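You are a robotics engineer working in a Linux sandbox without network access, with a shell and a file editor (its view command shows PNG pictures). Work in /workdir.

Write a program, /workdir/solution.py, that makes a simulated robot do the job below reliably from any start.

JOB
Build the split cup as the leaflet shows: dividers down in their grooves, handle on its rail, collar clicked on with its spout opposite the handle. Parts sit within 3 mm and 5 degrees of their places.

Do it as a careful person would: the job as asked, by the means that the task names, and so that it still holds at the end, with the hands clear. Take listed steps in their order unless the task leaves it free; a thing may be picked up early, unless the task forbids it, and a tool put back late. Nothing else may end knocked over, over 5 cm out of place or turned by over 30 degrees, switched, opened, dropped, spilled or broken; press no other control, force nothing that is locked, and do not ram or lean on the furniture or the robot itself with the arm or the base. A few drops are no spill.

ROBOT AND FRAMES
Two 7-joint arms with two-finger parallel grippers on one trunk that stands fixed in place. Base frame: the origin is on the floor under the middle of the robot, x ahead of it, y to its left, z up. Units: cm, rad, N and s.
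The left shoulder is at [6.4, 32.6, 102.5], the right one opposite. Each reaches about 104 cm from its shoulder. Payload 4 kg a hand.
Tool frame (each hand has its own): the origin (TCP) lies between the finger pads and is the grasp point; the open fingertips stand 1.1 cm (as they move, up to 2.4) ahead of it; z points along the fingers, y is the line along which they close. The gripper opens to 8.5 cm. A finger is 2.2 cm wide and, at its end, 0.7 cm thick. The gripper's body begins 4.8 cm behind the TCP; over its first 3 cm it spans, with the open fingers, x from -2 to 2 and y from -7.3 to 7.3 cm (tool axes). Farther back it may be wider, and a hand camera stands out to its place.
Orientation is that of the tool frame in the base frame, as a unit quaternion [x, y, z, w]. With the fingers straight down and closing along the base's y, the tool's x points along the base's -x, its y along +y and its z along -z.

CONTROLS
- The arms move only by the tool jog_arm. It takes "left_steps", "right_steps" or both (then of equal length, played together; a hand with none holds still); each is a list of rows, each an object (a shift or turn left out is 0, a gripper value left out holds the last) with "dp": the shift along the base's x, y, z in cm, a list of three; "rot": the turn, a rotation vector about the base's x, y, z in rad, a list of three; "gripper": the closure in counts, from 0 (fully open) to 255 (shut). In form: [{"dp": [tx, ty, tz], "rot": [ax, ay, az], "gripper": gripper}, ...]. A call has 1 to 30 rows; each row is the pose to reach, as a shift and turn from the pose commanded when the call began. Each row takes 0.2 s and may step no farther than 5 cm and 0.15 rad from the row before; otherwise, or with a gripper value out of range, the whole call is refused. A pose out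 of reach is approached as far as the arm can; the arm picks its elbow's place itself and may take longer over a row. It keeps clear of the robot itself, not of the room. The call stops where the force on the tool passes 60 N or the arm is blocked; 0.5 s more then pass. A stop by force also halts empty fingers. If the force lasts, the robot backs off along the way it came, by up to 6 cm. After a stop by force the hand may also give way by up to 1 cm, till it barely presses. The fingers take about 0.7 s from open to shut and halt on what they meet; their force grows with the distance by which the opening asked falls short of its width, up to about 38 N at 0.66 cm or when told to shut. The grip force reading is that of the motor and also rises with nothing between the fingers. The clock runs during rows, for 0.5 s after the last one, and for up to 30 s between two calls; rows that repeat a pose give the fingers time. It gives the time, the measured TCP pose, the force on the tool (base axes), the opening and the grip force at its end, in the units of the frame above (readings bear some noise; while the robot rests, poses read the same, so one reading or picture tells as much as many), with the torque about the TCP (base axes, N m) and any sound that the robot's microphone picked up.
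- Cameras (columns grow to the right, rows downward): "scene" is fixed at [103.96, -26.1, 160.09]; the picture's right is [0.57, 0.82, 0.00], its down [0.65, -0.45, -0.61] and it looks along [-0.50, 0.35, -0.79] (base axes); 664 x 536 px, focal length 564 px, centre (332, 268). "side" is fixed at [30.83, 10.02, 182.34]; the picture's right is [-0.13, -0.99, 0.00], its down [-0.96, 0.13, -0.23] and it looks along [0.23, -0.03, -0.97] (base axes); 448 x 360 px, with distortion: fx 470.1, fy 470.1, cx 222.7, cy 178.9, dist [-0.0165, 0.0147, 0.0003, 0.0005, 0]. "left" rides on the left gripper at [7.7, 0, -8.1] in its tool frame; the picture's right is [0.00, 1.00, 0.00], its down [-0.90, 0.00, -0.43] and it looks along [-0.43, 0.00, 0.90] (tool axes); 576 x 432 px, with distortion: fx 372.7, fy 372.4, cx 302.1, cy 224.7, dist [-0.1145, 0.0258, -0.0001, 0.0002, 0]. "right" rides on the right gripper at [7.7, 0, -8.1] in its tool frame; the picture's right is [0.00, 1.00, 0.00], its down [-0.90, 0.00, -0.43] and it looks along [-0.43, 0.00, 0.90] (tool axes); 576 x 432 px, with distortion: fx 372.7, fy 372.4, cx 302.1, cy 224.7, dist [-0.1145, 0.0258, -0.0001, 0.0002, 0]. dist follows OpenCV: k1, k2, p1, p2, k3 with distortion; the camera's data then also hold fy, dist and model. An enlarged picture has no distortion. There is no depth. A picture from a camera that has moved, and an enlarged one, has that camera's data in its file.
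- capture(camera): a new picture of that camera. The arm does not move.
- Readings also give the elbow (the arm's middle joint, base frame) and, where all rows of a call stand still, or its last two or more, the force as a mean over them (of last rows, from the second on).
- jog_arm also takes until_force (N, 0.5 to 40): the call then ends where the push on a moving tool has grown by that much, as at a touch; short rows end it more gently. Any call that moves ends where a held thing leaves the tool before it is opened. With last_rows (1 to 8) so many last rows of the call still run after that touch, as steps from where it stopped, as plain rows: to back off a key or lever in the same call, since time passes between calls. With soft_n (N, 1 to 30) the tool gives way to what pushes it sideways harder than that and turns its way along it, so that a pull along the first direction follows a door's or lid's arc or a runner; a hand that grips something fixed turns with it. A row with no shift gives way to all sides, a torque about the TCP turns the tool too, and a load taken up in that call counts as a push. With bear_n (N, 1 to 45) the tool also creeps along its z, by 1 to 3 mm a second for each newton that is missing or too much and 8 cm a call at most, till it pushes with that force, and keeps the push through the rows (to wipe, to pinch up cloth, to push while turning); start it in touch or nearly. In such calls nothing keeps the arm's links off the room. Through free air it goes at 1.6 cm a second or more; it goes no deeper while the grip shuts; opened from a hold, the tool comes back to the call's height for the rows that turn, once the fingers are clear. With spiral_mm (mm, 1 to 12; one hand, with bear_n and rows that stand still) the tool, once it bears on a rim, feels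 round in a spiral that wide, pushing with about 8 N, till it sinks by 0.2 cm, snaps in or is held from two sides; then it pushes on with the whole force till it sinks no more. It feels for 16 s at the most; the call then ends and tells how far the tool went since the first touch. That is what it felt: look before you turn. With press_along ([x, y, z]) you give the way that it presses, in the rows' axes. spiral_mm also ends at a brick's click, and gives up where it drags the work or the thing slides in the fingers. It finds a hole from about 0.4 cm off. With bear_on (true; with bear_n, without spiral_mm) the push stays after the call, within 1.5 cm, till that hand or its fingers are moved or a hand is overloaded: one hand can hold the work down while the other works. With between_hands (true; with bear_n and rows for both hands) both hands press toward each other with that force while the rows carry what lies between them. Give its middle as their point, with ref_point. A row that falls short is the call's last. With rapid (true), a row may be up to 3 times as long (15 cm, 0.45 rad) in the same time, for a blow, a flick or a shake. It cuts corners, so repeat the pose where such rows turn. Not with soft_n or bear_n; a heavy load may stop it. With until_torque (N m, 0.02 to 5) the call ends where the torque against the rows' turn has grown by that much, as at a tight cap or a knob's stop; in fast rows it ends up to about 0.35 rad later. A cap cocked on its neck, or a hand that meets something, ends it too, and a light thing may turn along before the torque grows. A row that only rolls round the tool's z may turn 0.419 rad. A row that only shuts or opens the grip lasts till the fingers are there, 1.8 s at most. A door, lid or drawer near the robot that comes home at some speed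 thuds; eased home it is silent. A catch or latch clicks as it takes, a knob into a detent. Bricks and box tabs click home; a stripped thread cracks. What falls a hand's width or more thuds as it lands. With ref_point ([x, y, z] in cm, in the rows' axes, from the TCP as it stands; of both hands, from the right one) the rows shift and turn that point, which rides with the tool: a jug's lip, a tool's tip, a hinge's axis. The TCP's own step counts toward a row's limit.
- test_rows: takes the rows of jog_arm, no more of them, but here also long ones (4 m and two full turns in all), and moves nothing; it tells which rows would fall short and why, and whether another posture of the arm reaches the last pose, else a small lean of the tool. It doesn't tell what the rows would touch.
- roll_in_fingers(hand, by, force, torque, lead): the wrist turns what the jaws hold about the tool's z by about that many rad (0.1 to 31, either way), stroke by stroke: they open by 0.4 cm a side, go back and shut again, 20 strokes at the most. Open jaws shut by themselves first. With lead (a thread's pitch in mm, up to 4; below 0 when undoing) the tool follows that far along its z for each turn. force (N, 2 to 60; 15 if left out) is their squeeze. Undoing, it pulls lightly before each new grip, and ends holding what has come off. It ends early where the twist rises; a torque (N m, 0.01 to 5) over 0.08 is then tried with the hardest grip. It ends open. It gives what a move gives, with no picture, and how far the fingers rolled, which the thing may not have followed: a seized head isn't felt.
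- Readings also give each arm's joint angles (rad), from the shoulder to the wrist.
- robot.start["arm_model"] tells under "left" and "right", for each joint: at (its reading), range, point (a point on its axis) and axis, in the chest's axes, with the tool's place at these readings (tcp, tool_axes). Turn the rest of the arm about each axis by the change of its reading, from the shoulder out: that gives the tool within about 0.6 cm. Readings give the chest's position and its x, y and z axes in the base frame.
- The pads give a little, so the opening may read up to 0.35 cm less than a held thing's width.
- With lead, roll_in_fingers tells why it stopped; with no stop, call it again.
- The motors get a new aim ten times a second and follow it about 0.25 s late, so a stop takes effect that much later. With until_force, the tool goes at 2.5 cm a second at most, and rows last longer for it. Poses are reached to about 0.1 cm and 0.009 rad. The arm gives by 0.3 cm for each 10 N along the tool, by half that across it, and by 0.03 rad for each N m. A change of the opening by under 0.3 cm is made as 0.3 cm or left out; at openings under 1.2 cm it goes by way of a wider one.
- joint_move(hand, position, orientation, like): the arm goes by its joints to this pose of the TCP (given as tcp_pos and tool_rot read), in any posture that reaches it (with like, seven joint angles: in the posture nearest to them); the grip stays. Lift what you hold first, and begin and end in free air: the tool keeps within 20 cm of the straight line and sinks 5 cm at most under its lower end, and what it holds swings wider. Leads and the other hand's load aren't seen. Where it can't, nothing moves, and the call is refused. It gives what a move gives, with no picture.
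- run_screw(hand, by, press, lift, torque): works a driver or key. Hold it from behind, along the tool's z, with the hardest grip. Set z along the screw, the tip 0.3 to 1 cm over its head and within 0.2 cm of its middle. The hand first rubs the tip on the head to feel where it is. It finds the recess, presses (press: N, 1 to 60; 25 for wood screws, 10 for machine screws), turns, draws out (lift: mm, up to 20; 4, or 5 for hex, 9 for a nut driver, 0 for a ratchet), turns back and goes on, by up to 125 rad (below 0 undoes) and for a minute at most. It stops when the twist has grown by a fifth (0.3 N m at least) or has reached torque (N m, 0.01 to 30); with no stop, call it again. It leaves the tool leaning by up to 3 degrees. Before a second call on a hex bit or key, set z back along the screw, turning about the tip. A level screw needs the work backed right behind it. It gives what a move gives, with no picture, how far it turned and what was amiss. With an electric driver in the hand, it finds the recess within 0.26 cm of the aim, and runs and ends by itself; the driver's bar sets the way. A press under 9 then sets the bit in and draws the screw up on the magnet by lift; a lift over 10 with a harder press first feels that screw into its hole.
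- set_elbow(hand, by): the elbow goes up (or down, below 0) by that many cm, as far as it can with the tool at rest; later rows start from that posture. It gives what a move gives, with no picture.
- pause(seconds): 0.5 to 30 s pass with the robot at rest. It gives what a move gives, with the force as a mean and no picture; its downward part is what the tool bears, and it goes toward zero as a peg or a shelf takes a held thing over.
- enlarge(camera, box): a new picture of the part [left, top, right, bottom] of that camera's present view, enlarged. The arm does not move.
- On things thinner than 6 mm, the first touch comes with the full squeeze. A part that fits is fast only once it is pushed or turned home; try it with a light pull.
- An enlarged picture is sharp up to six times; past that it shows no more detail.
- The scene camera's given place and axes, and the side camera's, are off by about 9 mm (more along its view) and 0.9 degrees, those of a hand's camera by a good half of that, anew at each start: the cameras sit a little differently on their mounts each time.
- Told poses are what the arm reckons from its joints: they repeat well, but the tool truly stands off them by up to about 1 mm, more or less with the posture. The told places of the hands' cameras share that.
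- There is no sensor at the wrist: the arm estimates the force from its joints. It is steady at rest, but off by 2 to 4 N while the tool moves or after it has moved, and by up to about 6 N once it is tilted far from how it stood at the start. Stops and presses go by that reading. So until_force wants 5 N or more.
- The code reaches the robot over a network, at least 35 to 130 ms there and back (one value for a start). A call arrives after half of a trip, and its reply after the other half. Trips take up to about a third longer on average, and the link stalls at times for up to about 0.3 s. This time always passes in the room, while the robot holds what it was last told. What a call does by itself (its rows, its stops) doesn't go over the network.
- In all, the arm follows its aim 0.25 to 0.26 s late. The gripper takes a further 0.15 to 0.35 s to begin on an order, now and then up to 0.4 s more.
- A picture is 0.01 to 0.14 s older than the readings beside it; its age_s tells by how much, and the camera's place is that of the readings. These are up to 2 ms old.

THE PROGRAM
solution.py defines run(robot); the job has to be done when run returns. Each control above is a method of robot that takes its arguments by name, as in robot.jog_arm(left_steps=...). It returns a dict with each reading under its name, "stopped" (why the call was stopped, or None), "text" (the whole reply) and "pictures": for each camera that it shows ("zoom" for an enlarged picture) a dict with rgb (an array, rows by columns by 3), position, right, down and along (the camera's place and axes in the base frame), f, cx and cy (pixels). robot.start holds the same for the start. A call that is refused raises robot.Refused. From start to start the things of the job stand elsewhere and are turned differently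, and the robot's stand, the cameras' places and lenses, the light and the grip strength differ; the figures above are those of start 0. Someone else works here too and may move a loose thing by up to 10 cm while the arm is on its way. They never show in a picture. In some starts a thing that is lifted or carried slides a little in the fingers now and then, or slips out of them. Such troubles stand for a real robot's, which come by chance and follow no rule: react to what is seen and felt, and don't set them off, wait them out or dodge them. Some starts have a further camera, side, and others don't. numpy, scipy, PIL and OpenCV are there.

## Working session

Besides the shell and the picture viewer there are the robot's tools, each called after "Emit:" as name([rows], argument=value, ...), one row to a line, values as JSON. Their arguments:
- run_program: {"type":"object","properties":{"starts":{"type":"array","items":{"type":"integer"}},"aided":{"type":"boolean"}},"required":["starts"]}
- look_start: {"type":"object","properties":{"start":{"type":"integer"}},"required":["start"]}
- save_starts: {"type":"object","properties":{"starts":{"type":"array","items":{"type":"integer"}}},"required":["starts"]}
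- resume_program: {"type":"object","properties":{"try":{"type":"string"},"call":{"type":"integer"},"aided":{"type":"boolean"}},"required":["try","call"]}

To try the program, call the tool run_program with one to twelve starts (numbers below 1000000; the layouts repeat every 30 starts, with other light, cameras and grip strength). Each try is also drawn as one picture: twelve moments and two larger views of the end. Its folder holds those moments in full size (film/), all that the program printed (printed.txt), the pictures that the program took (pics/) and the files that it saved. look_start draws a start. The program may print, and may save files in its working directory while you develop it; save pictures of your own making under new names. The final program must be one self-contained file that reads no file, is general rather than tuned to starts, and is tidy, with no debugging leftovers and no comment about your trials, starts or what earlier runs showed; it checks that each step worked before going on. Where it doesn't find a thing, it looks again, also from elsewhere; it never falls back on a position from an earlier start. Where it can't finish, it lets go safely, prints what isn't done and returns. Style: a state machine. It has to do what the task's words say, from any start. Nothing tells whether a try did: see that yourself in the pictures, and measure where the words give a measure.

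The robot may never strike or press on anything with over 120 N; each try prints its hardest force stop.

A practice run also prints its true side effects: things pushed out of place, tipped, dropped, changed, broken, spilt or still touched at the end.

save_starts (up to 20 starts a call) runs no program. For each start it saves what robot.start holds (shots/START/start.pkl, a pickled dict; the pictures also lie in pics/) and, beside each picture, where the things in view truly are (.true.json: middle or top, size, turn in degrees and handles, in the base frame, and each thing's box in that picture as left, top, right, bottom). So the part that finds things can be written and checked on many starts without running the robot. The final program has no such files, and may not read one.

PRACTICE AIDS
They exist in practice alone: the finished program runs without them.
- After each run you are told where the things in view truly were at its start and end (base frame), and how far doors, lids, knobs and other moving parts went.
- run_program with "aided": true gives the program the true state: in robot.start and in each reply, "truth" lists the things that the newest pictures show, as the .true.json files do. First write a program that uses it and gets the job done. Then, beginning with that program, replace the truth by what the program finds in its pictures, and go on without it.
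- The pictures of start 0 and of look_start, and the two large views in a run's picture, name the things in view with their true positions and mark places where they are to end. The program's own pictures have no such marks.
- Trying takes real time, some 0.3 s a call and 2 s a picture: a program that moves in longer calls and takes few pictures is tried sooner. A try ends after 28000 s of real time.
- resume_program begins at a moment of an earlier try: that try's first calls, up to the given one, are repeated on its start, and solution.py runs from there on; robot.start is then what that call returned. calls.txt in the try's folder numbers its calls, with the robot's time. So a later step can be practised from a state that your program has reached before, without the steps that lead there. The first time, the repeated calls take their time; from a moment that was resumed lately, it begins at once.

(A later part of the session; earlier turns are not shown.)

```bash
cd /workdir && cat src/f_arm.py src/g_things.py
```

```text
# ---------------------------------------------------------------- the arms

UPPER_ARM, FOREARM, WRIST_TO_TCP = 42.08, 31.44, 30.95
REACH, LEAST_BEND, MOST_BEND, MOST_ROLL = 72.8, 0.28, 1.95, 2.85
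OPEN, SHUT = 8.52, 0.0


class Setback(Exception):
    """A step did not work out; the state machine looks again and tries anew."""


class Link:
    """The robot and its latest readings."""

    def __init__(self, robot):
        self.robot = robot
        self.readings = robot.start
        self.snapped = False

    def call(self, control, **arguments):
        try:
            reply = getattr(self.robot, control)(**arguments)
        except self.robot.Refused as refusal:
            raise Setback(f"{control} was refused: {refusal}") from refusal
        if "t" in reply:
            self.readings = reply
        self.snapped |= any(line.startswith("heard") and ("snap" in line or "click" in line)
                            for line in reply["text"].splitlines())
        return reply


class Arm:
    def __init__(self, link, name):
        self.link, self.name = link, name
        start = link.robot.start
        self.side = 1 if name == "left" else -1
        self.shoulder = np.add(start["chest position"], start["arm_model"][name]["point"][1])
        self.mount = Mount()
        self.lens = start["pictures"][name]
        self.tool_to_camera = inverse(self.frame) @ View(self.lens, self.mount).told
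        self.aim = self.frame  # the pose last commanded
        self.load = self.in_hand = self.hold_gap = None

    def reading(self, key):
        return np.array(self.link.readings[f"{self.name}_{key}"], float)

    @property
    def frame(self):
        return pose(self.reading("tcp_pos"), Rotation.from_quat(self.reading("tool_rot")).as_rotvec())

    @property
    def gap(self):
        return float(self.reading("finger_gap"))

    def bearing(self, point):
        return heading_of(point - self.shoulder)

    def limbs(self, frame):
        """Elbow, at its highest, and wrist at a tool pose."""
        wrist = apply(frame, (0, 0, -WRIST_TO_TCP))
        stretch, line = np.linalg.norm(wrist - self.shoulder), unit(wrist - self.shoulder)
        along = min((UPPER_ARM ** 2 - FOREARM ** 2 + stretch ** 2) / (2 * stretch), UPPER_ARM - 0.01)
        across = unit(UP - line * line[2]) * math.sqrt(UPPER_ARM ** 2 - along ** 2)
        return self.shoulder + line * along + across, wrist

    def limb_spheres(self, elbow, wrist):
        points = np.vstack([np.linspace(self.shoulder, elbow, 7), np.linspace(elbow, wrist, 7)])
        return np.c_[points, np.full(len(points), 6.0)]

    def posture(self, frame):
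        """Wrist's distance from the shoulder, its bend and its roll (0 in mid-range) at a pose."""
        elbow, wrist = self.limbs(frame)
        forearm = unit(wrist - elbow) @ frame[:3, :3]
        return np.linalg.norm(wrist - self.shoulder), math.acos(forearm[2]), -heading_of(forearm)

    def strain(self, frame):
        """0 for an easy pose, rising to 1 at the arm's limits and beyond 1 past them."""
        stretch, bend, roll = self.posture(frame)
        return max(0.0, 1 + (stretch - REACH) / 4, 1 + (28 - stretch) / 4,
                   1 + (LEAST_BEND - bend) / 0.25, 1 + (bend - MOST_BEND) / 0.25,
                   1 + (abs(roll) - MOST_ROLL) / 0.4)

    def within_reach(self, frame):
        """The pose, drawn level toward the shoulder as far as the arm needs."""
        while self.posture(frame)[0] > REACH - 0.3:
            frame = pose(-0.5 * toward(self.bearing(apply(frame, (0, 0, -WRIST_TO_TCP))))) @ frame
        return frame

    def legs(self, waypoints, pace=4.0):
        """The poses of each leg of a route, the hand twisting the way round that the wrist allows."""
        legs, start, roll = [], self.aim, self.side * self.reading("joint angles")[6]
        roll += wrap(self.posture(start)[2] - roll)
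        for target in waypoints:
            ways = []
            for turns in (0, 1, -1):
                poses = straight(start, target, pace, turns)
                rolls = np.unwrap([self.posture(frame)[2] for frame in [start] + poses])
                ways.append((poses, roll + rolls[-1] - rolls[0]))
            poses, roll = min(ways, key=lambda way: max(abs(way[1]), math.pi))
            legs.append(poses)
            start = target
        return legs

    def rows(self, poses):
        rows, last = [], np.zeros(3)
        for frame in poses:
            turn = rotvec(frame @ inverse(self.aim))
            last = min((turn + 2 * math.pi * k * unit(turn) for k in (0, -1, 1)),
                       key=lambda same: np.linalg.norm(same - last))
            rows.append({"dp": (frame[:3, 3] - self.aim[:3, 3]).tolist(), "rot": last.tolist()})
        return {f"{self.name}_steps": rows}

    def can_follow(self, legs):
        """Whether all poses are in reach without the wrist passing through its straight posture."""
        bends = [self.posture(frame)[1] for frame in sum(legs, [self.aim])]
        if min(bends) < min(LEAST_BEND, bends[0], bends[-1]) - 0.05:
            return False
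        poses = [frame for leg in legs for frame in leg[::-5][::-1]]
        return "every row is in reach" in self.link.call("test_rows", **self.rows(poses[-30:]))["text"]

    def follow(self, poses, **options):
        """Runs the poses as rows. Returns whether the arm was stopped on the way."""
        for first in range(0, len(poses), 20):
            chunk = poses[first:first + 20]
            reply = self.link.call("jog_arm", **self.rows(chunk), **options)
            distance, angle = apart(self.frame, chunk[-1])
            cut_short = reply["stopped"] or "out of reach" in reply["text"]
            adrift = not options and (distance > 0.17 or angle > 0.014)
            self.aim = self.frame if cut_short or adrift else chunk[-1]
            self.check_load()
            if cut_short:
                return bool(reply["stopped"])
        return False

    def check_load(self):
        if self.load:
            self.load.frame = self.frame @ self.in_hand
            if self.gap < 0.4 * self.hold_gap:
                lost, self.load = self.load, None
                raise Setback(f"the {lost.name} has slipped out of the fingers")

    def go(self, poses):
        """Runs the poses through free air and makes sure that the tool is at the last one."""
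        target = poses[-1]
        stopped = self.follow(poses)
        if not stopped and self.aim is not target and apart(self.frame, target)[0] < 1.5:
            stopped = self.follow(straight(self.aim, target, 1.0))
        distance, angle = apart(self.frame, target)
        if stopped or distance > 0.5 or angle > 0.04:
            raise Setback(f"the {self.name} arm did not get to {target[:3, 3].round()}")

    def move(self, target, pace=4.0):
        self.go(straight(self.aim, target, pace))

    def feel(self, target, force, pace=0.5):
        """Moves until the push has grown by `force`. Returns whether it met something."""
        return self.follow(straight(self.aim, target, pace), until_force=force)

    def press_down(self, depth, step=0.15):
        """Sinks step by step until something snaps, the fingers slip or the depth is reached."""
        self.link.snapped = False
        for _ in range(round(depth / step)):
            stopped = self.follow([shift(z=-step) @ self.aim], until_force=30)
            note("   press", self.frame[2, 3].round(2), self.gap, self.reading("wrist_force"))
            if stopped or self.link.snapped:
                return

    def raise_elbow(self):
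        sag = self.limbs(self.frame)[0][2] - self.reading("elbow")[2]
        if sag > 3:
            self.link.call("set_elbow", hand=self.name, by=float(sag))

    def unfold(self):
        position, orientation = [40, 24 * self.side, 110], [0, 1, 0, 0]
        self.link.call("joint_move", hand=self.name, position=position, orientation=orientation,
                       like=[0.2 * self.side, 0.3, -0.2, 1.4, 0.1, 1.45, 2.6])
        self.aim = tool_down(position, 0)

    def grip(self, gap):
        counts = round(np.interp(gap, (0, 0.56, 1.85, 5.24, OPEN), (255, 240, 200, 100, 0)))
        self.link.call("jog_arm", **{f"{self.name}_steps": [{"gripper": counts}] * 3})

    def box_round(self, points):
        """The part of the camera's view, in its pixels, that holds these points."""
        local = apply(inverse(self.frame @ self.tool_to_camera @ self.mount.error), points)
        flat = np.clip(local[:, :2] / np.maximum(local[:, 2:], 1.0), -1, 1)
        squared = (flat ** 2).sum(1, keepdims=True)
        k1, k2 = self.lens.get("dist", (0, 0))[:2]
        pixels = self.lens["f"] * flat * (1 + k1 * squared + k2 * squared ** 2)
        pixels += (self.lens["cx"], self.lens["cy"])
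        full = np.array(self.lens["rgb"].shape[1::-1], float)
        low, high = np.clip(pixels.min(0), 0, full), np.clip(pixels.max(0), 0, full)
        size = full * np.clip(((high - low) / full).max(), 1 / 6, 1)
        corner = np.clip((low + high - size) / 2, 0, full - size)
        return [int(v) for v in (*corner, *(corner + size))]

    def picture(self, points=None):
        """An enlarged picture of these points, or of the whole view."""
        height, width = self.lens["rgb"].shape[:2]
        box = [0, 0, width, height] if points is None else self.box_round(points)
        return self.link.call("enlarge", camera=self.name, box=box)["pictures"]["zoom"]


# ---------------------------------------------------------------- the things of the job

@dataclass
class Grasp:
    """A tool pose in a thing's frame; `held` is that pose once the fingers have squared it."""

    frame: np.ndarray
    held: np.ndarray
    width: float
    opening: float
    cost: float


def grasps_at(point, closing, approach, width, opening, depth, pitches, leans=(0,), cost=0.0):
    """Grasps whose fingertips go `depth` past the point, pitched about the closing line."""
    result = []
    for flip, pitch, lean in itertools.product((1, -1), pitches, leans):
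        y, z = flip * np.array(closing, float), np.array(approach, float)
        pad = pose(point, rotvec(np.c_[np.cross(y, z), y, z]))
        tool = spin(y=rad(pitch)) @ shift(z=depth - fingertip(width))
        result.append(Grasp(pad @ spin(x=rad(lean)) @ tool, pad @ tool, width, opening,
                            cost + (pitch / 20) ** 2 + (lean / 4) ** 2))
    return result


@dataclass(eq=False)
class Thing:
    name: str
    tint: str
    shape: Shape
    grasps: list
    seat: np.ndarray = None  # its place in the cup's frame
    entry: float = 0.0  # how far above its seat it first meets the cup
    standoff: float = 0.0  # how far it keeps off the cup's wall on the way there
    twins: tuple = (np.eye(4),)  # the turns that leave it looking the same
    lies: tuple = (np.eye(4),)  # the ways in which it can rest, standing first
    frame: np.ndarray = None  # where it was last seen
    seated: bool = False

    def __post_init__(self):
        corners = self.shape.corners()
        self.model = [Edges(self.shape)]
        self.middle = (corners.min(0) + corners.max(0)) / 2
        self.box = np.array(list(itertools.product(*zip(corners.min(0), corners.max(0)))))
        self.outline = self.shape.points[::max(1, len(self.shape.points) // 60)]

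    @property
    def centre(self):
        return apply(self.frame, self.middle)

    def resting(self, turned, z):
        """The pose, turned like this, that is centred on the origin and rests at height z."""
        x, y, _ = apply(turned, self.middle)
        return shift(-x, -y, z - apply(turned, self.shape.corners())[:, 2].min()) @ turned

    def turn_between(self, a, b):
        return min(np.linalg.norm(rotvec(inverse(a) @ b @ twin)) for twin in self.twins)


def make_cup():
    grasps = []
    for angle in (90, 75, 105, -90, -75, -105):
        out = toward(rad(angle))
        grasps += grasps_at(out * (CUP_INNER + CUP_OUTER) / 2 + UP * (CUP_HEIGHT - 1), out, -UP, 0.4, 1.5, 1.3,
                            (0, 12, -12, 24, -24), cost=abs(abs(angle) - 90) / 30)
    return Thing("cup", "white", cup_shape(), grasps)


def make_divider(colour, side):
    top = UP * DIVIDER_HEIGHT
    grasps = grasps_at(top - UP * 0.9, (0, 1, 0), -UP, 2 * DIVIDER_HALF, 2.0, 0.9,
                       (0, 10, -10, 20, -20, 28, -28), (0, 3, -3))
    return Thing(f"{colour} divider", colour, divider_shape(colour), grasps,
                 seat=shift(y=side * GROOVES[colour], z=CUP_FLOOR), entry=CUP_HEIGHT - CUP_FLOOR,
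                 twins=(np.eye(4), spin(z=math.pi)), lies=(np.eye(4), spin(x=math.pi / 2)))


def make_handle():
    grasps = grasps_at((2.3, 0, 3.9), (0, 1, 0), -UP, 1.6, 3.4, 1.3,
                       (0, 10, -10, 20, -20, 30, -30), (0, 5, -5, 10, -10))
    grasps += grasps_at((1.65, 0, 3.8), (1, 0, 0), -UP, 4.2, 6.0, 1.0, (0, 15, -15, 30, -30), cost=1)
    for side, slant in itertools.product((1, -1), (25, 35, 45, 55, 65)):
        approach = np.array([0, -side * math.sin(rad(slant)), -math.cos(rad(slant))])
        grasps += grasps_at((1.65, 0, 3.0) - approach * 0.9, (1, 0, 0), approach, 4.2, 5.6, 0.6, (0,),
                            cost=2 + abs(slant - 45) / 20)
    over = shift(z=HANDLE_HEIGHT) @ spin(x=math.pi)
    return Thing("handle", "purple", handle_shape(), grasps, seat=shift(RAIL_X, 0, RAIL_FOOT),
                 entry=RAIL_TOP - RAIL_FOOT, standoff=0.3, twins=(np.eye(4), over),
                 lies=(np.eye(4), spin(x=math.pi / 2)))


def make_collar():
    grasps = []
    for angle in (180, 160, 200, 140, 220, 120, 240, 60, 300):
        out = toward(rad(angle))
        for pitch in (0, 10, -10, 20, -20):
            point = out * COLLAR_WALL + UP * (2.2 + 1.1 * math.sin(rad(abs(pitch))))
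            grasps += grasps_at(point, out, -UP, 0.45, 1.7, 0.5, (pitch,), cost=abs(angle - 180) / 60)
    return Thing("collar", "grey", collar_shape(), grasps, entry=COLLAR_SKIRT,
                 seat=shift(z=CUP_HEIGHT - COLLAR_SKIRT) @ spin(z=math.pi))


def collar_presses():
    """Poses of the open hand with a fingertip on each side of the collar's wall."""
    return [press for angle in (90, 70, 110) for press in grasps_at(
        UP * COLLAR_HEIGHT, toward(rad(angle)), -UP, 8.0, 8.0, 0, (0, 8, -8), cost=abs(angle - 90) / 20)]
```

```bash
cd /workdir && cat src/h_bench.py
```

```text
# ---------------------------------------------------------------- the bench: what stands where

BOARD_THICKNESS, LEAFLET_HEIGHT = 0.9, 29.0
SIGHT = np.array([-math.sin(rad(21)), 0.0, math.cos(rad(21))])


class Bench:
    """The table and all on it, and moves and viewpoints that keep clear of them."""

    def __init__(self, link):
        self.arms = [Arm(link, "left"), Arm(link, "right")]
        self.cup, self.handle, self.collar = make_cup(), make_handle(), make_collar()
        self.dividers = [make_divider(colour, side) for colour in GROOVES for side in (1, -1)]
        self.parts = self.dividers + [self.handle, self.collar]
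        self.table = self.edge = self.leaflet = self.grid = self.wood = None
        self.slots = []

    def other(self, arm):
        return self.arms[arm is self.arms[0]]

    def bodies(self, but=()):
        things = [t for t in [self.cup] + self.parts if t.frame is not None and t not in but]
        return [(thing.shape, thing.frame) for thing in things] + self.slots

    def set_cup(self, frame):
        self.cup.frame = frame
        for part in self.parts:
            if part.seated:
                part.frame = frame @ part.seat

    def cup_model(self, *groups):
        """These groups of the cup's edges, each for itself, and the parts that sit on it."""
        return ([Edges(self.cup.shape, (group,)) for group in groups]
                + [Edges(part.shape, None, part.seat) for part in self.parts if part.seated])

    def floor(self, points):
        """The height of the table, or of a board on it, under each point."""
        if self.wood is None:
            return self.table + BOARD_THICKNESS
        cells = np.round((points[:, :2] - self.grid.low) / self.grid.cell).astype(int)
        cells = np.clip(cells, 0, self.grid.size - 1)
        return self.table + BOARD_THICKNESS * self.wood[cells[:, 0], cells[:, 1]]

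    def room(self, points, but=()):
        """How far each point is from the leaflet, what lies behind it, and all things."""
        normal, offset = self.leaflet
        room = np.maximum(points @ normal + offset, points[:, 2] - self.table - LEAFLET_HEIGHT)
        for shape, frame in self.bodies(but):
            local = apply(inverse(frame), points)
            near = np.linalg.norm(local, axis=1) < 24
            if near.any():
                room[near] = np.minimum(room[near], shape.distance(local[near]))
        return room

    def clearance(self, arm, frames, gap=None, but=(), alone=False):
        """The least room round the hand and its load at these poses; alone, the other hand aside."""
        spheres = hand_spheres(arm.gap if gap is None else gap)
        if arm.load and arm.load not in but:
            outline = apply(arm.in_hand, arm.load.outline)
            spheres = np.vstack([spheres, np.c_[outline, np.zeros(len(outline))]])
        mine = np.concatenate([placed(frame, spheres) for frame in frames])
        points = mine[:, :3]
        room = np.minimum(self.room(points, (arm.load, *but)), points[:, 2] - self.floor(points))
        room = (room - mine[:, 3]).min()
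        if not alone:
            other = self.other(arm)
            mine = np.concatenate([mine] + [arm.limb_spheres(*arm.limbs(frame)) for frame in frames])
            theirs = np.concatenate([placed(other.frame, hand_spheres(other.gap)),
                                     other.limb_spheres(other.reading("elbow"), other.limbs(other.frame)[1])])
            gaps = cdist(mine[:, :3], theirs[:, :3]) - mine[:, 3:] - theirs[:, 3]
            room = min(room, gaps.min() - 1.0)
        return room

    def raised(self, arm, frame, height):
        """The pose, lifted to at least this height over the table and kept within reach."""
        return arm.within_reach(shift(z=max(0, self.table + height - frame[2, 3])) @ frame)

    def routes(self, arm, target):
        """Lists of waypoints that may lead to the target, the most direct first."""
        ends = (arm.aim, target)
        yield [target]
        for height in (20, 26, 32):
            high = [self.raised(arm, frame, height) for frame in ends]
            yield [*high, target]
            upright = [arm.within_reach(tool_down(frame[:3, 3], heading_of(-frame[:3, 0]))) for frame in high]
            yield [high[0], *upright, high[1], target]
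        for drawn in (0.8, 0.6):
            between = (arm.aim[:3, 3] + target[:3, 3]) / 2
            between = arm.shoulder + (between - arm.shoulder) * drawn
            between[2] = self.table + 30
            turns = [tool_down(between, heading_of(-frame[:3, 0])) for frame in ends]
            yield [self.raised(arm, arm.aim, 26), *turns, self.raised(arm, target, 26), target]

    def find_way(self, arm, target):
        """The legs of the first route that is clear and in reach, or None."""
        ends = min(self.clearance(arm, [frame]) for frame in (arm.frame, target))
        for route in self.routes(arm, target):
            room = self.clearance(arm, sum(arm.legs(route, pace=1.5), []))
            if room > min(2.0, ends - 0.2) and arm.can_follow(arm.legs(route)):
                return arm.legs(route)
        return None

    def travel(self, arm, target):
        if self.table is None:
            return arm.go(arm.legs([target])[0])
        if max(apart(arm.aim, target)) < 0.01:
            return
        arm.raise_elbow()
        legs = self.find_way(arm, target)
        if legs is None and not arm.load:
            note("untangle", arm.name, arm.reading("joint angles"))
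            arm.follow(straight(arm.aim, self.raised(arm, arm.aim, 32), 2.0))
            if self.clearance(arm, [arm.frame]) > 10:
                arm.unfold()
                legs = self.find_way(arm, target)
        if legs is None:
            raise Setback(f"no clear way for the {arm.name} arm to {target[:3, 3].round()}")
        for leg in legs:
            arm.go(leg)

    def park(self, arm):
        """Takes the arm out to its side; with a load it stays over the table."""
        if arm.load:
            waiting = tool_down((self.edge + 5, 34 * arm.side, self.table + 26), rad(60) * arm.side)
            self.travel(arm, waiting)
        else:
            self.travel(arm, tool_down((36, 46 * arm.side, 108), rad(70) * arm.side))

    def viewpoint(self, arm, points, heading, pitch, distance, but=()):
        """The clear tool pose, nearest to the wish, from which the camera sees the points."""
        other, middle = self.other(arm), points.mean(0)
        bodies = self.bodies(but) + [(hand_shape(other.gap), other.frame)]
        wishes = itertools.product(range(-180, 180, 15), range(-40, 41, 10), (0, 4, 8, 14, -4))
        for turn, tip, farther in sorted(
                wishes, key=lambda w: (w[0] / 35) ** 2 + (w[1] / 18) ** 2 + (w[2] / 7) ** 2):
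            frame = tool_down((0, 0, 0), heading + rad(turn), np.clip(pitch + rad(tip), -0.7, 0.9))
            eye = middle - frame[:3, :3] @ SIGHT * (distance + farther)
            frame[:3, 3] = eye - frame[:3, :3] @ arm.tool_to_camera[:3, 3]
            if (arm.strain(frame) < 0.8 and self.clearance(arm, [frame]) > 2.5
                    and in_sight(eye, points, bodies).mean() > 0.7):
                return frame
        raise Setback(f"the {arm.name} camera has no view of {middle.round()}")

    def view(self, arm, points=None):
        """A picture from where the arm is, of these points or of all in its sight."""
        hands = [(hand_shape(a.gap), a.frame) for a in (arm, self.other(arm))]
        return View(arm.picture(points), arm.mount, hands + self.bodies())

    def block(self, views, bodies):
        """Tells the views which bodies, besides the hands, may hide things."""
        for view in views:
            view.blockers = view.blockers[:2] + bodies

    def look(self, arm, thing, heading, pitch, distance, margin=1.5):
        """Takes the camera to a view of the thing and returns its picture."""
        points = apply(thing.frame, thing.outline)
        self.travel(arm, self.viewpoint(arm, points, heading, pitch, distance, but=(thing,)))
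        return self.view(arm, surround(points, margin))

    def level_spots(self, radius, but=(), on_wood=False):
        """Points with this much level top round them, and how far each is from other things."""
        spots = []
        for area, z in ((~self.wood, 0), (self.wood, BOARD_THICKNESS))[:1 + on_wood]:
            inner = ndimage.distance_transform_edt(np.pad(area, 1))[1:-1, 1:-1] * self.grid.cell
            keep = (inner > radius)[::2, ::2]
            spots.append(np.c_[self.grid.x[::2, ::2][keep], self.grid.y[::2, ::2][keep],
                               np.full(keep.sum(), self.table + z)])
        spots = np.vstack(spots)
        return spots, self.room(spots + UP * 2, but)


def placed(frame, spheres):
    return np.c_[apply(frame, spheres[:, :3]), spheres[:, 3]]


def surround(points, margin):
    return np.concatenate([points + margin * step for step in np.r_[np.eye(3), -np.eye(3)]])
```

```bash
cd /workdir && cat src/i_job.py
```

```text
# ---------------------------------------------------------------- the job

SURVEY_POSES = ((45, 0, 114, 0), (56, 14, 112, 0), (50, 30, 114, 15))  # x, y outward, z, heading
CUP_VIEWS = ((30, 25, 34), (70, 5, 28), (115, 15, 25), (170, -25, 22), (220, 0, 23),
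             (270, 10, 21), (315, 28, 28))  # heading from the bearing, pitch, distance
RAIL_HEADING = rad(-115)
BACK_OFF, ABOVE, HOVER = 4.0, 3.0, 0.5
TOUCH = 7.0
HELD_SPREAD = (0.6, 0.05, 0.6, 0.015, 0.2, 0.015)
SLID = (0.5, 0.5, 0.08, 1e-4, 1e-4, 1e-4)
NUDGED = (0.15, 0.15, 0.08, 1e-4, 1e-4, 0.02)
LOOSE = (0.2, 0.2, 0.2, 0.02, 0.02, 0.02)
FIXED = (0.01, 0.01, 0.01, 1e-4, 1e-4, 1e-4)
SEATED_SPREAD = (0.2, 0.2, 0.5, 0.05, 0.05, 0.05)
MOST_SETBACKS = 5


@dataclass
class Plan:
    """Which arm takes a thing by which grasp, and to which pose."""

    arm: Arm
    grasp: Grasp
    goal: np.ndarray
    cost: float
    twin: np.ndarray = None  # how the thing is turned in its seat; None if it is only set down


class Job:
    """The state machine: each state is a method that returns the next one."""

    def __init__(self, robot):
        self.link = Link(robot)
        self.bench = Bench(self.link)
        self.cup = self.bench.cup
        self.overview = []
        self.calibrated = []
        self.thing = self.plan = None
        self.views = []
        self.clicked = False
        self.surveys = 0

    def run(self):
        state, setbacks = self.unfold, 0
        while state:
            note("STATE", state.__name__, self.thing and self.thing.name, "t", self.link.readings["t"])
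            try:
                state = state()
            except Setback as setback:
                setbacks += 1
                print(f"setback in {state.__name__}: {setback}")
                state = self.recover if setbacks < MOST_SETBACKS else self.give_up
                if setbacks > MOST_SETBACKS:
                    return

    # ---- getting to know the bench

    def unfold(self):
        for arm in self.bench.arms:
            arm.unfold()
        return self.survey

    def survey(self):
        """Takes wide pictures from high up and finds the leaflet, the cup and the parts."""
        bench, views = self.bench, []
        aside = np.array([2, -3, 1]) * (self.surveys % 3)
        self.surveys += 1
        for arm in [arm for arm in bench.arms if not arm.load]:
            self.make_way(arm)
            arm.grip(OPEN)
            for *place, heading in SURVEY_POSES:
                place = (place + aside) * (1, arm.side, 1)
                bench.travel(arm, tool_down(place, rad(heading) * arm.side, rad(13)))
                views.append(bench.view(arm))
        self.overview = views
        bench.leaflet = bench.leaflet or find_leaflet(
            [(a, b) for a, b in itertools.pairwise(views) if a.mount is b.mount])
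        if bench.leaflet is None:
            raise Setback("the leaflet was not found")
        bench.set_cup(self.find_cup(views))
        bench.table = self.cup.frame[2, 3]
        if len(views) > len(SURVEY_POSES):
            self.map_bench()
        return self.measure_cup

    def find_cup(self, views):
        """Roughly where the cup stands, told by its rim or by the collar that covers it."""
        bench, collar = self.bench, self.bench.collar
        if collar.seated:
            rest = shift(z=bench.table) @ collar.seat
            score, frame = search(collar.shape, collar.tint, [rest], views, bench.grid)[0]
            frame, found = frame @ inverse(collar.seat), score > 0.3
        else:
            heights = [bench.table + CUP_HEIGHT] if self.calibrated else range(77, 93)
            score, rim = find_rim(views, Grid((35, -50), (self.leaflet_foot(74), 50), 0.2), heights)
            turn = 0 if self.cup.frame is None else heading_of(self.cup.frame[:3, 0])
            frame, found = pose(rim - UP * CUP_HEIGHT, (0, 0, turn)), score > 0.2
        note("rim", score, desc(frame), off(self.cup, frame))
        if not found:
            raise Setback("the cup was not found")
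        return frame

    def leaflet_foot(self, z):
        normal, offset = self.bench.leaflet
        return -(offset + normal[2] * z) / normal[0]

    def map_bench(self):
        """Finds the table's edge, the boards and, roughly, the loose parts in the overview."""
        bench, views = self.bench, self.overview
        foot = self.leaflet_foot(bench.table)
        bench.edge = find_table_edge(views, Grid((foot - 35, -25), (foot - 12, 35), 0.4), bench.table)
        grid = bench.grid = Grid((bench.edge, -60), (foot, 60), 0.5)
        masks = [tint_mask(view, "wood").astype(np.float32) for view in views]
        wood = grid.blend(views, masks, bench.table + BOARD_THICKNESS, doubt=0.1) > 0.35
        bench.wood = fill_boards(wood)
        for tint in dict.fromkeys(part.tint for part in bench.parts):
            loose = [part for part in bench.parts if part.tint == tint and not part.seated]
            allowed, frames = np.hypot(grid.x - self.cup.frame[0, 3], grid.y - self.cup.frame[1, 3]) > 5, []
            for part in loose:
                rests = [part.resting(way, bench.table + 0.6) for way in part.lies]
                score, frame = search(part.shape, tint, rests, views, grid, allowed)[0]
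                x, y, _ = apply(frame, part.middle)
                allowed = allowed & (np.hypot(grid.x - x, grid.y - y) > 5)
                frames += [frame] * (score > 0.42)
                note("coarse", part.name, round(score, 2), desc(frame), off(part, frame))
            for part, frame in itertools.zip_longest(loose, sorted(frames, key=lambda f: f[0, 3])):
                part.frame = frame
        note("table", bench.table, "edge", bench.edge, "foot", foot)

    def measure_cup(self):
        """Measures the cup from close by and, the first time for a hand, how its camera sits."""
        bench, cup = self.bench, self.cup
        arm = min((arm for arm in bench.arms if not arm.load),
                  key=lambda a: (cup.seated and a in self.calibrated, np.linalg.norm(cup.centre - a.shoulder)))
        mount = None if arm in self.calibrated else arm.mount
        self.make_way(arm)
        views, frame = [], cup.frame
        rim = [Edges(bench.collar.shape, (RING,), bench.collar.seat) if bench.collar.seated
               else Edges(cup.shape, (RIM,))]
        for heading, pitch, distance in CUP_VIEWS if mount else CUP_VIEWS[:3]:
            heading = arm.bearing(cup.centre) + arm.side * rad(heading)
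            views.append(bench.look(arm, cup, heading, rad(pitch), distance))
            views[-1].blockers = views[-1].blockers[:2]
            frame, _ = fit(rim, views, frame, UNTURNED, (1.8, 1, 0.6, 0.4, 0.2), mount=mount)
            agreement = fit(rim, views[-1:], frame, SLID, (0.2, 0.1))[1]
            note("view", round(agreement, 2), desc(frame), mdesc(arm.mount.error))
            if agreement < 0.5:
                if mount:
                    mount.error = np.eye(4)
                raise Setback("the cup is not where it was")
            bench.set_cup(frame)
        bench.block(views, [(cup.shape, frame)])
        bench.set_cup(best_turn(bench.cup_model(RIBS, RAIL), frame, views))
        bench.block(views, bench.bodies())
        frame, agreement = fit(bench.cup_model(RIM, RIBS), views, cup.frame, UPRIGHT, (0.2, 0.15, 0.1), mount=mount)
        note("mount", arm.name, mdesc(arm.mount.error), round(agreement, 2), desc(frame), off(cup, frame))
        bench.set_cup(frame)
        bench.table = frame[2, 3]
        self.calibrated += [arm] * bool(mount)
        if mount and len(self.calibrated) == 1:
            self.map_bench()
        return self.choose

    # ---- deciding what comes next

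    def choose(self):
        bench = self.bench
        if any(arm.load for arm in bench.arms):
            return self.set_down if self.plan.twin is None else self.align
        if not self.cup.seated:
            self.thing = self.cup
            return self.plan_cup
        if len(self.calibrated) < 2:
            return self.measure_cup
        self.thing = next((part for part in bench.parts if not part.seated), bench.collar)
        if not self.thing.seated:
            return self.locate
        return self.finish if self.clicked else self.press

    def plan_cup(self):
        """Picks a bare spot that both arms reach well, with the rail toward the robot."""
        bench = self.bench
        spots, room = bench.level_spots(6.5, but=(self.cup,))
        if len(spots) == 0:
            raise Setback("there is no free spot for the cup")
        reach = np.max([np.linalg.norm(spots - arm.shoulder, axis=1) for arm in bench.arms], 0)
        goal = pose(spots[np.argmin(reach + 2 * np.maximum(0, 12 - room))], (0, 0, RAIL_HEADING))
        self.plan = self.best_plan(self.cup, self.calibrated, [(goal, None)], rise=1.5)
        if self.plan is None:
            raise Setback("the cup is out of reach")
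        self.views = []
        return self.pick

    def locate(self):
        """Measures the part from close by and plans how to take it."""
        bench, part = self.bench, self.thing
        if part.frame is None:
            raise Setback(f"the {part.name} was not found")
        arm = min(bench.arms, key=lambda a: np.linalg.norm(part.centre - a.shoulder))
        self.make_way(arm)
        bearing = arm.bearing(part.centre)
        self.views = [bench.look(arm, part, bearing + arm.side * rad(turn), rad(pitch), 26, margin=3)
                      for turn, pitch in ((25, 22), (85, 8))]
        part.frame = self.measure_loose(part, self.views)
        seats = [(self.cup.frame @ part.seat @ twin, twin) for twin in part.twins]
        self.plan = (self.best_plan(part, bench.arms, seats, part.entry + ABOVE)
                     or self.plan_restaging(part, seats))
        return self.pick

    def make_way(self, arm):
        self.bench.park(self.bench.other(arm))

    def measure_loose(self, part, views):
        bench, centre = self.bench, part.centre
        rests = [part.resting(way, bench.table + z) for way in part.lies for z in (0, 0.45, 0.9)]
        guesses = []
        for _, frame in search(part.shape, part.tint, rests, views, Grid(centre - 3, centre + 3, 0.2)):
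            if len(guesses) < 10 and all(part.turn_between(frame, g) > rad(30) for g in guesses):
                guesses.append(frame)
        if part is bench.collar:
            ring, _ = fit([Edges(part.shape, (RING,))], views, guesses[0], TILTED, (1.0, 0.7, 0.4, 0.2))
            guesses = [best_turn([Edges(part.shape, (SPOUT,))], ring, views, blur=2.5)]
        fits = []
        for guess in guesses:
            fits.append(fit(part.model, views, guess, FREE, (0.6, 0.4, 0.2, 0.1)))
            if fits[-1][1] > 0.8:
                break
        frame, agreement = max(fits, key=lambda result: result[1])
        note("loose", part.name, [round(f[1], 2) for f in fits], desc(frame), off(part, frame))
        if agreement < 0.55:
            raise Setback(f"the {part.name} is not where it was")
        return max((frame @ twin for twin in part.twins), key=lambda twin: twin[2, 2])

    def effort(self, arm, thing, frames, opening):
        """How awkward these tool poses are; infinite if one is out of reach or not clear."""
        strain = max(arm.strain(frame) for frame in frames)
        if strain > 1:
            return math.inf
        room = self.bench.clearance(arm, frames, opening, but=(thing,), alone=True)
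        return 4 * strain ** 2 + max(0, 0.6 - room) if room > 0.05 else math.inf

    def lift_height(self, thing, frame):
        """How far the thing has to rise to come free of a slot or the cup."""
        if thing is self.cup:
            return 1.5
        local = apply(inverse(self.cup.frame) @ frame, thing.outline)
        on_cup = np.hypot(local[:, 0], local[:, 1]).min() < RAIL_X
        return max(2.9, on_cup * (CUP_HEIGHT + 1 - local[:, 2].min()))

    def best_plan(self, thing, arms, goals, rise, source=None):
        """The easiest way to take the thing from the source to one of the (pose, twin) goals."""
        source = thing.frame if source is None else source
        lift, plans = shift(z=self.lift_height(thing, source)), []
        for arm, grasp in itertools.product(arms, thing.grasps):
            take = source @ grasp.frame
            ends = [(goal, twin, [goal @ grasp.held, shift(z=rise) @ goal @ grasp.held])
                    for goal, twin in goals]
            ends = [end for end in ends if end[2][0][2, 2] < -0.3 and max(map(arm.strain, end[2])) <= 1]
            if take[2, 2] > -0.3 or not ends:
                continue
            cost = grasp.cost + self.effort(
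                arm, thing, [take, take @ shift(z=-BACK_OFF), lift @ take], grasp.opening)
            if cost < min([plan.cost for plan in plans], default=math.inf):
                plans += [Plan(arm, grasp, goal, cost + self.effort(arm, thing, poses, grasp.width), twin)
                          for goal, twin, poses in ends]
        plan = min(plans, key=lambda plan: plan.cost, default=None)
        return plan if plan and plan.cost < math.inf else None

    def plan_restaging(self, part, seats):
        """A plan to stand the part on a free spot from which it can be taken to its seat."""
        bench = self.bench
        spots, room = bench.level_spots(np.ptp(part.box[:, 0]) / 2 + 2, but=(part,), on_wood=True)
        reach = np.max([np.linalg.norm(spots - arm.shoulder, axis=1) for arm in bench.arms], 0)
        worth = reach + 0.5 * np.linalg.norm(spots - part.centre, axis=1) + 3 * np.maximum(0, 11 - room)
        for x, y, z in spots[np.argsort(worth)][:60:12]:
            goals = [shift(x, y) @ part.resting(spin(z=rad(turn)), z) for turn in range(0, 360, 30)]
            goals = [(goal, None) for goal in goals
                     if self.best_plan(part, bench.arms, seats, part.entry + ABOVE, goal)]
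            frames = [part.frame @ twin for twin in part.twins]
            plans = [(self.best_plan(part, bench.arms, goals, ABOVE, frame), frame) for frame in frames]
            plans = [(plan, frame) for plan, frame in plans if plan]
            if plans:
                plan, part.frame = min(plans, key=lambda entry: entry[0].cost)
                return plan
        raise Setback(f"the {part.name} cannot be taken as it lies")

    # ---- moving a thing

    def pick(self):
        bench, thing, arm, grasp = self.bench, self.thing, self.plan.arm, self.plan.grasp
        note("plan", arm.name, round(self.plan.cost, 2), "grasp", mdesc(grasp.frame), "goal", desc(self.plan.goal))
        self.make_way(arm)
        arm.grip(grasp.opening)
        bench.travel(arm, thing.frame @ grasp.frame @ shift(z=-BACK_OFF))
        view = bench.view(arm, surround(apply(thing.frame, thing.outline), 1.0))
        model = bench.cup_model(RIM, RIBS) if thing is self.cup else thing.model
        for earlier in self.views:
            earlier.looseness = 3.0
        frame, _ = fit(model, self.views + [view], thing.frame, NUDGED if thing is self.cup else LOOSE, (0.4, 0.2, 0.1))
        agreement = fit(model, [view], frame, FIXED, (0.15,))[1]
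        note("before grasp", round(agreement, 2), mdesc(inverse(thing.frame) @ frame), off(thing, frame))
        if agreement < 0.4:
            raise Setback(f"the {thing.name} has been moved")
        thing.frame, take = frame, frame @ grasp.frame
        arm.move(take @ shift(z=-BACK_OFF))
        if arm.feel(take, TOUCH):
            raise Setback(f"the fingers met something on their way to the {thing.name}")
        arm.grip(SHUT)
        note("gripped", arm.gap, arm.reading("gripper_force"), arm.reading("wrist_force"))
        if not 0.5 * grasp.width < arm.gap < grasp.width + 0.6:
            arm.grip(grasp.opening)
            raise Setback(f"the fingers did not close on the {thing.name}")
        arm.load, arm.in_hand, arm.hold_gap = thing, inverse(grasp.held), arm.gap
        arm.move(shift(z=self.lift_height(thing, frame)) @ arm.aim, pace=0.7)
        note("lifted", arm.gap, arm.reading("wrist_force"))
        return self.set_down if self.plan.twin is None else self.align

    def set_down(self):
        bench, thing, arm = self.bench, self.thing, self.plan.arm
        target = self.plan.goal @ inverse(arm.in_hand)
        bench.travel(arm, shift(z=1.5 if thing is self.cup else ABOVE) @ target)
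        met = arm.feel(shift(z=-0.4) @ target, TOUCH - 1, pace=0.25)
        note("set down", met, mdesc(inverse(self.plan.goal) @ thing.frame), arm.gap)
        self.release(arm, self.plan.grasp.opening)
        thing.frame = self.plan.goal
        if thing is self.cup:
            self.cup.seated = True
        return self.choose

    def release(self, arm, opening):
        arm.load = None
        arm.grip(opening)
        arm.move(arm.within_reach(arm.aim @ shift(z=-BACK_OFF)), pace=1.5)

    def sight_cup(self, arm, part):
        """Measures the cup anew with both cameras; returns their pictures of it and the part."""
        bench, cup = self.bench, self.cup
        points = np.vstack([apply(cup.frame, cup.shape.points[cup.shape.groups == OUTER_RIM]),
                            apply(part.frame, part.outline)])
        views = [bench.view(a, surround(points, 0.8)) for a in (arm, bench.other(arm))]
        views[1].looseness = 3.0
        before, (frame, _) = cup.frame, fit(bench.cup_model(RIM), views, cup.frame, SLID, (0.9, 0.5))
        bench.set_cup(frame)
        bench.block(views, bench.bodies())
        frame, agreement = fit(bench.cup_model(RIM, RIBS, RAIL), views, frame, NUDGED, (0.25, 0.15, 0.1),
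                               register=True)
        note("cup", round(agreement, 2), mdesc(inverse(before) @ frame), off(cup, frame))
        if agreement < 0.4:
            raise Setback("the cup has been moved")
        bench.set_cup(frame)
        bench.block(views, bench.bodies())
        return views

    def over_seat(self, height):
        """The pose of the part in work this far above its seat."""
        return self.cup.frame @ shift(z=height) @ self.thing.seat @ self.plan.twin

    def align(self):
        """Holds the part just over its seat while the other hand's camera watches from the side."""
        bench, part, arm = self.bench, self.thing, self.plan.arm
        bench.travel(arm, self.over_seat(part.entry + ABOVE) @ inverse(arm.in_hand))
        self.watch(bench.other(arm), part)
        self.measure_held(arm, part)
        aside = pose(self.cup.frame[:3, 0] * part.standoff)
        arm.move(aside @ self.over_seat(part.entry + ABOVE) @ inverse(arm.in_hand))
        if arm.feel(aside @ self.over_seat(part.entry + HOVER) @ inverse(arm.in_hand), TOUCH):
            raise Setback(f"the {part.name} met something above its seat")
        for _ in range(4):
            self.measure_held(arm, part)
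            hover = self.over_seat(part.entry + HOVER)
            distance, angle = apart(hover, part.frame)
            arm.move(hover @ inverse(arm.in_hand), pace=0.5)
            if distance < 0.2 and angle < 0.03:
                return self.insert
        raise Setback(f"the {part.name} does not come to rest over its seat")

    def measure_held(self, arm, part):
        views, pivot = self.sight_cup(arm, part), inverse(arm.in_hand)
        for turn, spans in ((0, (0.4,)), (0, (1.5, 0.8, 0.4)), (15, (1.5, 0.8, 0.4)), (-15, (1.5, 0.8, 0.4))):
            guess = arm.frame @ spin(y=rad(turn)) @ arm.in_hand
            frame, agreement = fit(part.model, views, guess, HELD_SPREAD, spans + (0.2, 0.1), pivot)
            note("held", round(agreement, 2), "moved", mdesc(inverse(part.frame) @ frame), "to seat", mdesc(inverse(self.over_seat(0)) @ frame), off(part, frame))
            if agreement > 0.6:
                part.frame, arm.in_hand = frame, inverse(arm.frame) @ frame
                return
        raise Setback(f"the {part.name} is not seen in the fingers")

    def watch(self, arm, part):
        bench, cup = self.bench, self.cup
        entry = cup.frame @ shift(z=part.entry) @ part.seat
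        points = apply(entry, part.outline[part.outline[:, 2] < 3])
        heading = min((heading_of(k * cup.frame[:3, 1]) for k in (1, -1)), key=abs)
        arm.grip(OPEN)
        bench.travel(arm, bench.viewpoint(arm, points, heading, rad(32), 27, but=(cup, *bench.parts)))

    def insert(self):
        part, arm = self.thing, self.plan.arm

        def lower(height, force, pace):
            met = arm.feel(self.over_seat(height) @ inverse(arm.in_hand), force, pace)
            note("lower", height, met, mdesc(inverse(self.over_seat(0)) @ part.frame), arm.reading("wrist_force"), arm.reading("wrist_torque"))
            return part.frame[2, 3] - self.over_seat(0)[2, 3]

        if part is self.bench.collar:
            if lower(-0.1, TOUCH, 0.15) > 0.6:
                raise Setback("the collar did not go over the rim")
            part.seated = True
        else:
            if lower(part.entry - 1.3, TOUCH, 0.15) > part.entry - 0.9:
                raise Setback(f"the {part.name} did not enter")
            for force in (10, 15):
                if lower(-0.3, force, 0.4) < 0.15:
                    break
        self.release(arm, self.plan.grasp.width + 1.0)
        return self.check

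    def check(self):
        """Makes sure that the part sits in its place; if not, it is taken again."""
        part = self.thing
        views = self.sight_cup(self.plan.arm, part)
        fits = [fit(part.model, views, self.over_seat(height), SEATED_SPREAD, (0.4, 0.2, 0.1))
                for height in (0, 0.6, 1.2)]
        part.frame, agreement = max(fits, key=lambda result: result[1])
        miss = inverse(self.over_seat(0)) @ part.frame
        note("check", [round(f[1], 2) for f in fits], mdesc(miss), off(part, part.frame))
        leeway = 0.4 if part is self.bench.collar and not self.clicked else 0.22
        part.seated = (agreement > 0.35 and np.hypot(*miss[:2, 3]) < 0.4 and miss[2, 3] < leeway
                       and np.linalg.norm(rotvec(miss)) < rad(4))
        if not part.seated:
            raise Setback(f"the {part.name} is not in its place")
        return self.choose

    def press(self):
        """Presses the collar at both sides at once until it clicks."""
        bench, collar = self.bench, self.bench.collar
        seat, rise = self.cup.frame @ collar.seat, shift(z=2.5)
        cost, arm, target = min(
            ((press.cost + self.effort(arm, collar, [seat @ press.frame, rise @ seat @ press.frame], OPEN),
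              arm, seat @ press.frame) for arm in bench.arms for press in collar_presses()),
            key=lambda entry: entry[0])
        if cost == math.inf:
            raise Setback("the collar cannot be reached to press it home")
        self.plan.arm = arm
        self.make_way(arm)
        arm.grip(8.0)
        bench.travel(arm, rise @ target)
        self.watch(bench.other(arm), collar)
        self.sight_cup(arm, collar)
        target = self.cup.frame @ collar.seat @ inverse(seat) @ target
        arm.move(shift(z=0.5) @ target)
        arm.press_down(2.4)
        self.clicked = self.link.snapped
        note("pressed", arm.name, self.clicked, mdesc(inverse(target) @ arm.frame), arm.reading("wrist_force"))
        arm.follow(straight(arm.aim, shift(z=1) @ target, 1.0))
        arm.move(rise @ target)
        if not self.clicked:
            raise Setback("the collar did not click")
        return self.check

    # ---- ends

    def recover(self):
        """Takes the hands up and out of the work, to look at everything again."""
        bench = self.bench
        for arm in bench.arms:
            if arm.load is self.cup:
                arm.feel(shift(z=-3) @ arm.aim, TOUCH, pace=0.25)
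                self.release(arm, self.plan.grasp.opening)
            if bench.table is not None:
                arm.follow(straight(arm.aim, bench.raised(arm, arm.aim, 24 if arm.load else 17), 1.5))
        return self.survey

    def finish(self):
        for arm in self.bench.arms:
            self.bench.park(arm)
        print("the split cup is built")

    def give_up(self):
        print("not done:", ", ".join(part.name for part in self.bench.parts if not part.seated))


def run(robot):
    Job(robot).run()
```

```bash
cd /workdir && cat dev/ed.py dev/tail.py dev/sb.py dev/build.sh dev/dbg.py; ls dev runs | head -150
```

```text
def sub(p,old,new,cnt=1):
    p='/workdir/src/'+p if '/' not in p else p
    s=open(p).read(); assert s.count(old)>=1,(p,old); open(p,'w').write(s.replace(old,new) if cnt==0 else s.replace(old,new,cnt))
def between(p,a,b,new):
    p='/workdir/src/'+p if '/' not in p else p
    s=open(p).read(); i=s.index(a); j=s.index(b,i) if b else len(s); open(p,'w').write(s[:i]+new+s[j:])


# ======================= development only =======================
import pickle as _pickle, time as _time, traceback as _tb
np.set_printoptions(suppress=True, precision=2, linewidth=170)
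def desc(T): return f"{T[:3,3].round(2)} yaw {math.degrees(heading_of(T[:3,0])):.1f} tilt {math.degrees(angle_between(T[:3,2],UP)):.1f}"
def mdesc(T): return f"t {T[:3,3].round(2)} r {np.degrees(rotvec(T)).round(2)}"
class _Rec:
    def __init__(s, robot):
        s.r = robot; s.Refused = robot.Refused; s.start = robot.start; s.log = []; s.n = 0; s.truth = {}; s.pics = 0
        s.see(robot.start)
    def see(s, r):
        for t in r.get('truth') or []:
            s.truth.setdefault(t['name'], [])
        for n in {t['name'] for t in r.get('truth') or []}: s.truth[n] = [t for t in r['truth'] if t['name'] == n]
    def __getattr__(s, name):
        def f(**kw):
            s.n += 1
            try: r = getattr(s.r, name)(**kw)
            except s.r.Refused as e:
                s.log.append((name, kw, str(e))); raise
            s.see(r)
            s.log.append((name, kw, {**r, 'pictures': {k: {a: b for a, b in v.items() if a != 'rgb'} for k, v in r.get('pictures', {}).items()}}))
            odd = [l for l in r['text'].split('\n') if not l.startswith(('left_', 'right_', 'chest', 't:', 'taken')) and 'joints allow' not in l and 'times; it has' not in l and 'every row is in' not in l and 'changed by as much as was asked' not in l]
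            if odd: note('   !', name, [o[:150] for o in odd])
            return r
        return f
_REC = None
_LINES = []
_ECHO = False
_print = print
def print(*a):
    if not _ECHO: _LINES.append('>> ' + ' '.join(map(str, a)))
    _print(*a)
def note(*a):
    _LINES.append(' '.join(map(str, (f'[{_REC.n}]' if _REC else '', *a))).replace('np.float64', ''))
    if _ECHO: print(_LINES[-1])
def off(thing, frame):
    name = {'cup': 'white split cup', 'teal divider': 'wide teal divider', 'pink divider': 'narrow pink divider', 'handle': 'purple cup handle', 'collar': 'grey spout collar'}[thing.name]
    T = _REC.truth.get(name) if _REC else None
    if not T: return ''
    c = apply(frame, thing.middle); t = min(T, key=lambda t: np.linalg.norm(c - t['centre']))
    dy = (math.degrees(heading_of(frame[:3, 0])) - t.get('yaw', 0) + (0 if thing.name == 'collar' else 180)) % 360 - 180
    if 'div' in thing.name: dy = (dy + 90) % 180 - 90
    return f"<off {(c - t['centre']).round(2)} {dy:.1f} true tilt {t.get('tilt')}>"
_run = run
def run(robot):
    global _REC, _ECHO
    _ECHO = type(robot).__name__ == 'Replay'
    _REC = _Rec(robot); t = _time.process_time()
    try: _run(_REC)
    finally:
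        print('cpu', round(_time.process_time() - t))
        if not _ECHO:
            _pickle.dump((robot.start, _REC.log), open('rec.pkl', 'wb')); open('notes.txt', 'w').write('\n'.join(_LINES) + '\n')
import sys,glob
pre=int(sys.argv[2]) if len(sys.argv)>2 else 6
for d in sorted(glob.glob(f'/workdir/runs/{sys.argv[1]}'),key=lambda s:int(s.split('start')[1])):
    L=[l.rstrip() for l in open(d+'/notes.txt') if 'coarse' not in l and 'test_rows' not in l]
    print('=====',d.split('/')[-1]); seen=set(); last=-1
    for i,l in enumerate(L):
        if l.startswith('>> setback') and l not in seen:
            seen.add(l)
            for j in range(max(i-pre,last+1),i+1): print(L[j][:200])
            last=i; print('   ...')
#!/bin/bash
# dev/build.sh [extra files]: development build with recorder
cd /workdir; cat src/[a-z]_*.py "$@" dev/tail.py > solution.py; python3 -m py_compile solution.py && rm -rf __pycache__
"""python3 dev/dbg.py RUN CALL: replays up to CALL, and hooks fit() to keep its arguments."""
import sys; sys.path.insert(0,'/workdir/dev')
from replay import *
from show import show
import cv2,io,contextlib,copy
def hook(run,stop=None,quiet=True):
    G=load(); fits=[]; f0=G['fit']
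    def fit(shape,views,guess,*a,**k):
        pre=[(v.told.copy(),v.mount.error.copy()) for v in views]
        r=f0(shape,views,guess,*a,**k)
        fits.append(dict(n=G['_REC'].n,shape=shape,views=list(views),guess=guess,a=a,k=k,frame=r[0],ag=r[1],pre=pre,post=[v.camera.copy() for v in views])); return r
    G['fit']=fit; R=Replay(run,stop); J=G['Job']; i0=J.__init__
    def init(s,robot): i0(s,robot); G['job']=s
    J.__init__=init
    buf=io.StringIO()
    try:
        with contextlib.redirect_stdout(buf) if quiet else contextlib.nullcontext(): G['run'](R)
    except End as e: print(e)
    G['fit']=f0; G['out']=buf.getvalue()
    return G,fits
def overlay(G,view,shape,frames,cam=None,groups=None):
    im=view.rgb.astype(np.uint8).copy(); told=view.told
    if cam is not None: view.told=cam@np.linalg.inv(view.mount.error)
    for frame,col in zip(frames,((0,255,0),(255,0,0),(0,0,255))):
      for e in shape:
        p,n,i=G['visible_edges'](e,frame,view)
        for q in view.project(G['apply'](frame,p)): cv2.circle(im,(int(round(q[0]*16)),int(round(q[1]*16))),20,col,-1,cv2.LINE_AA,4)
    view.told=told
    return im
def draw(G,fits,cols=3,scale=1.0):
    ims=[];lab=[]
    for f in fits:
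        for v,c in zip(f['views'],f['post']): ims.append(overlay(G,v,f['shape'],[f['frame']],c)); lab.append(f"{f['n']} {f['ag']:.2f}")
    show(ims,cols=cols,scale=scale,labels=lab)
if __name__=='__main__':
    ns=[int(x) for x in sys.argv[2].split(',')]
    G,fits=hook(sys.argv[1],max(ns))
    draw(G,[[f for f in fits if f['n']==n][-1] for n in ns],cols=int(sys.argv[3]) if len(sys.argv)>3 else 3,scale=float(sys.argv[4]) if len(sys.argv)>4 else 1.0)
dev:
ba.py
base.py
build.sh
calls.py
collar_views.pkl
dbg.py
ed.py
fake.py
geo2.py
geo3.py
geo_cup.py
geo_parts.py
joints.py
lay.py
lib.py
mont.py
moves.py
replay.py
sb.py
show.py
surv.py
tail.py
x_geo.py
x_survey.py

runs:
003_start0
004_start0
005_start1
006_start5
007_start0
008_start27
009_start30
009_start35
010_start63
010_start65
010_start70
010_start72
010_start76
010_start78
010_start79
010_start81
010_start82
010_start84
010_start87
010_start89
011_start30
012_start30
013_start30
014_start30
015_start30
016_start30
017_start30
018_start30
019_start30
020_start13
020_start2
021_start13
021_start30
022_start13
023_start13
024_start1
024_start10
024_start11
024_start12
024_start14
024_start2
024_start3
024_start4
024_start6
024_start7
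024_start8
024_start9
```

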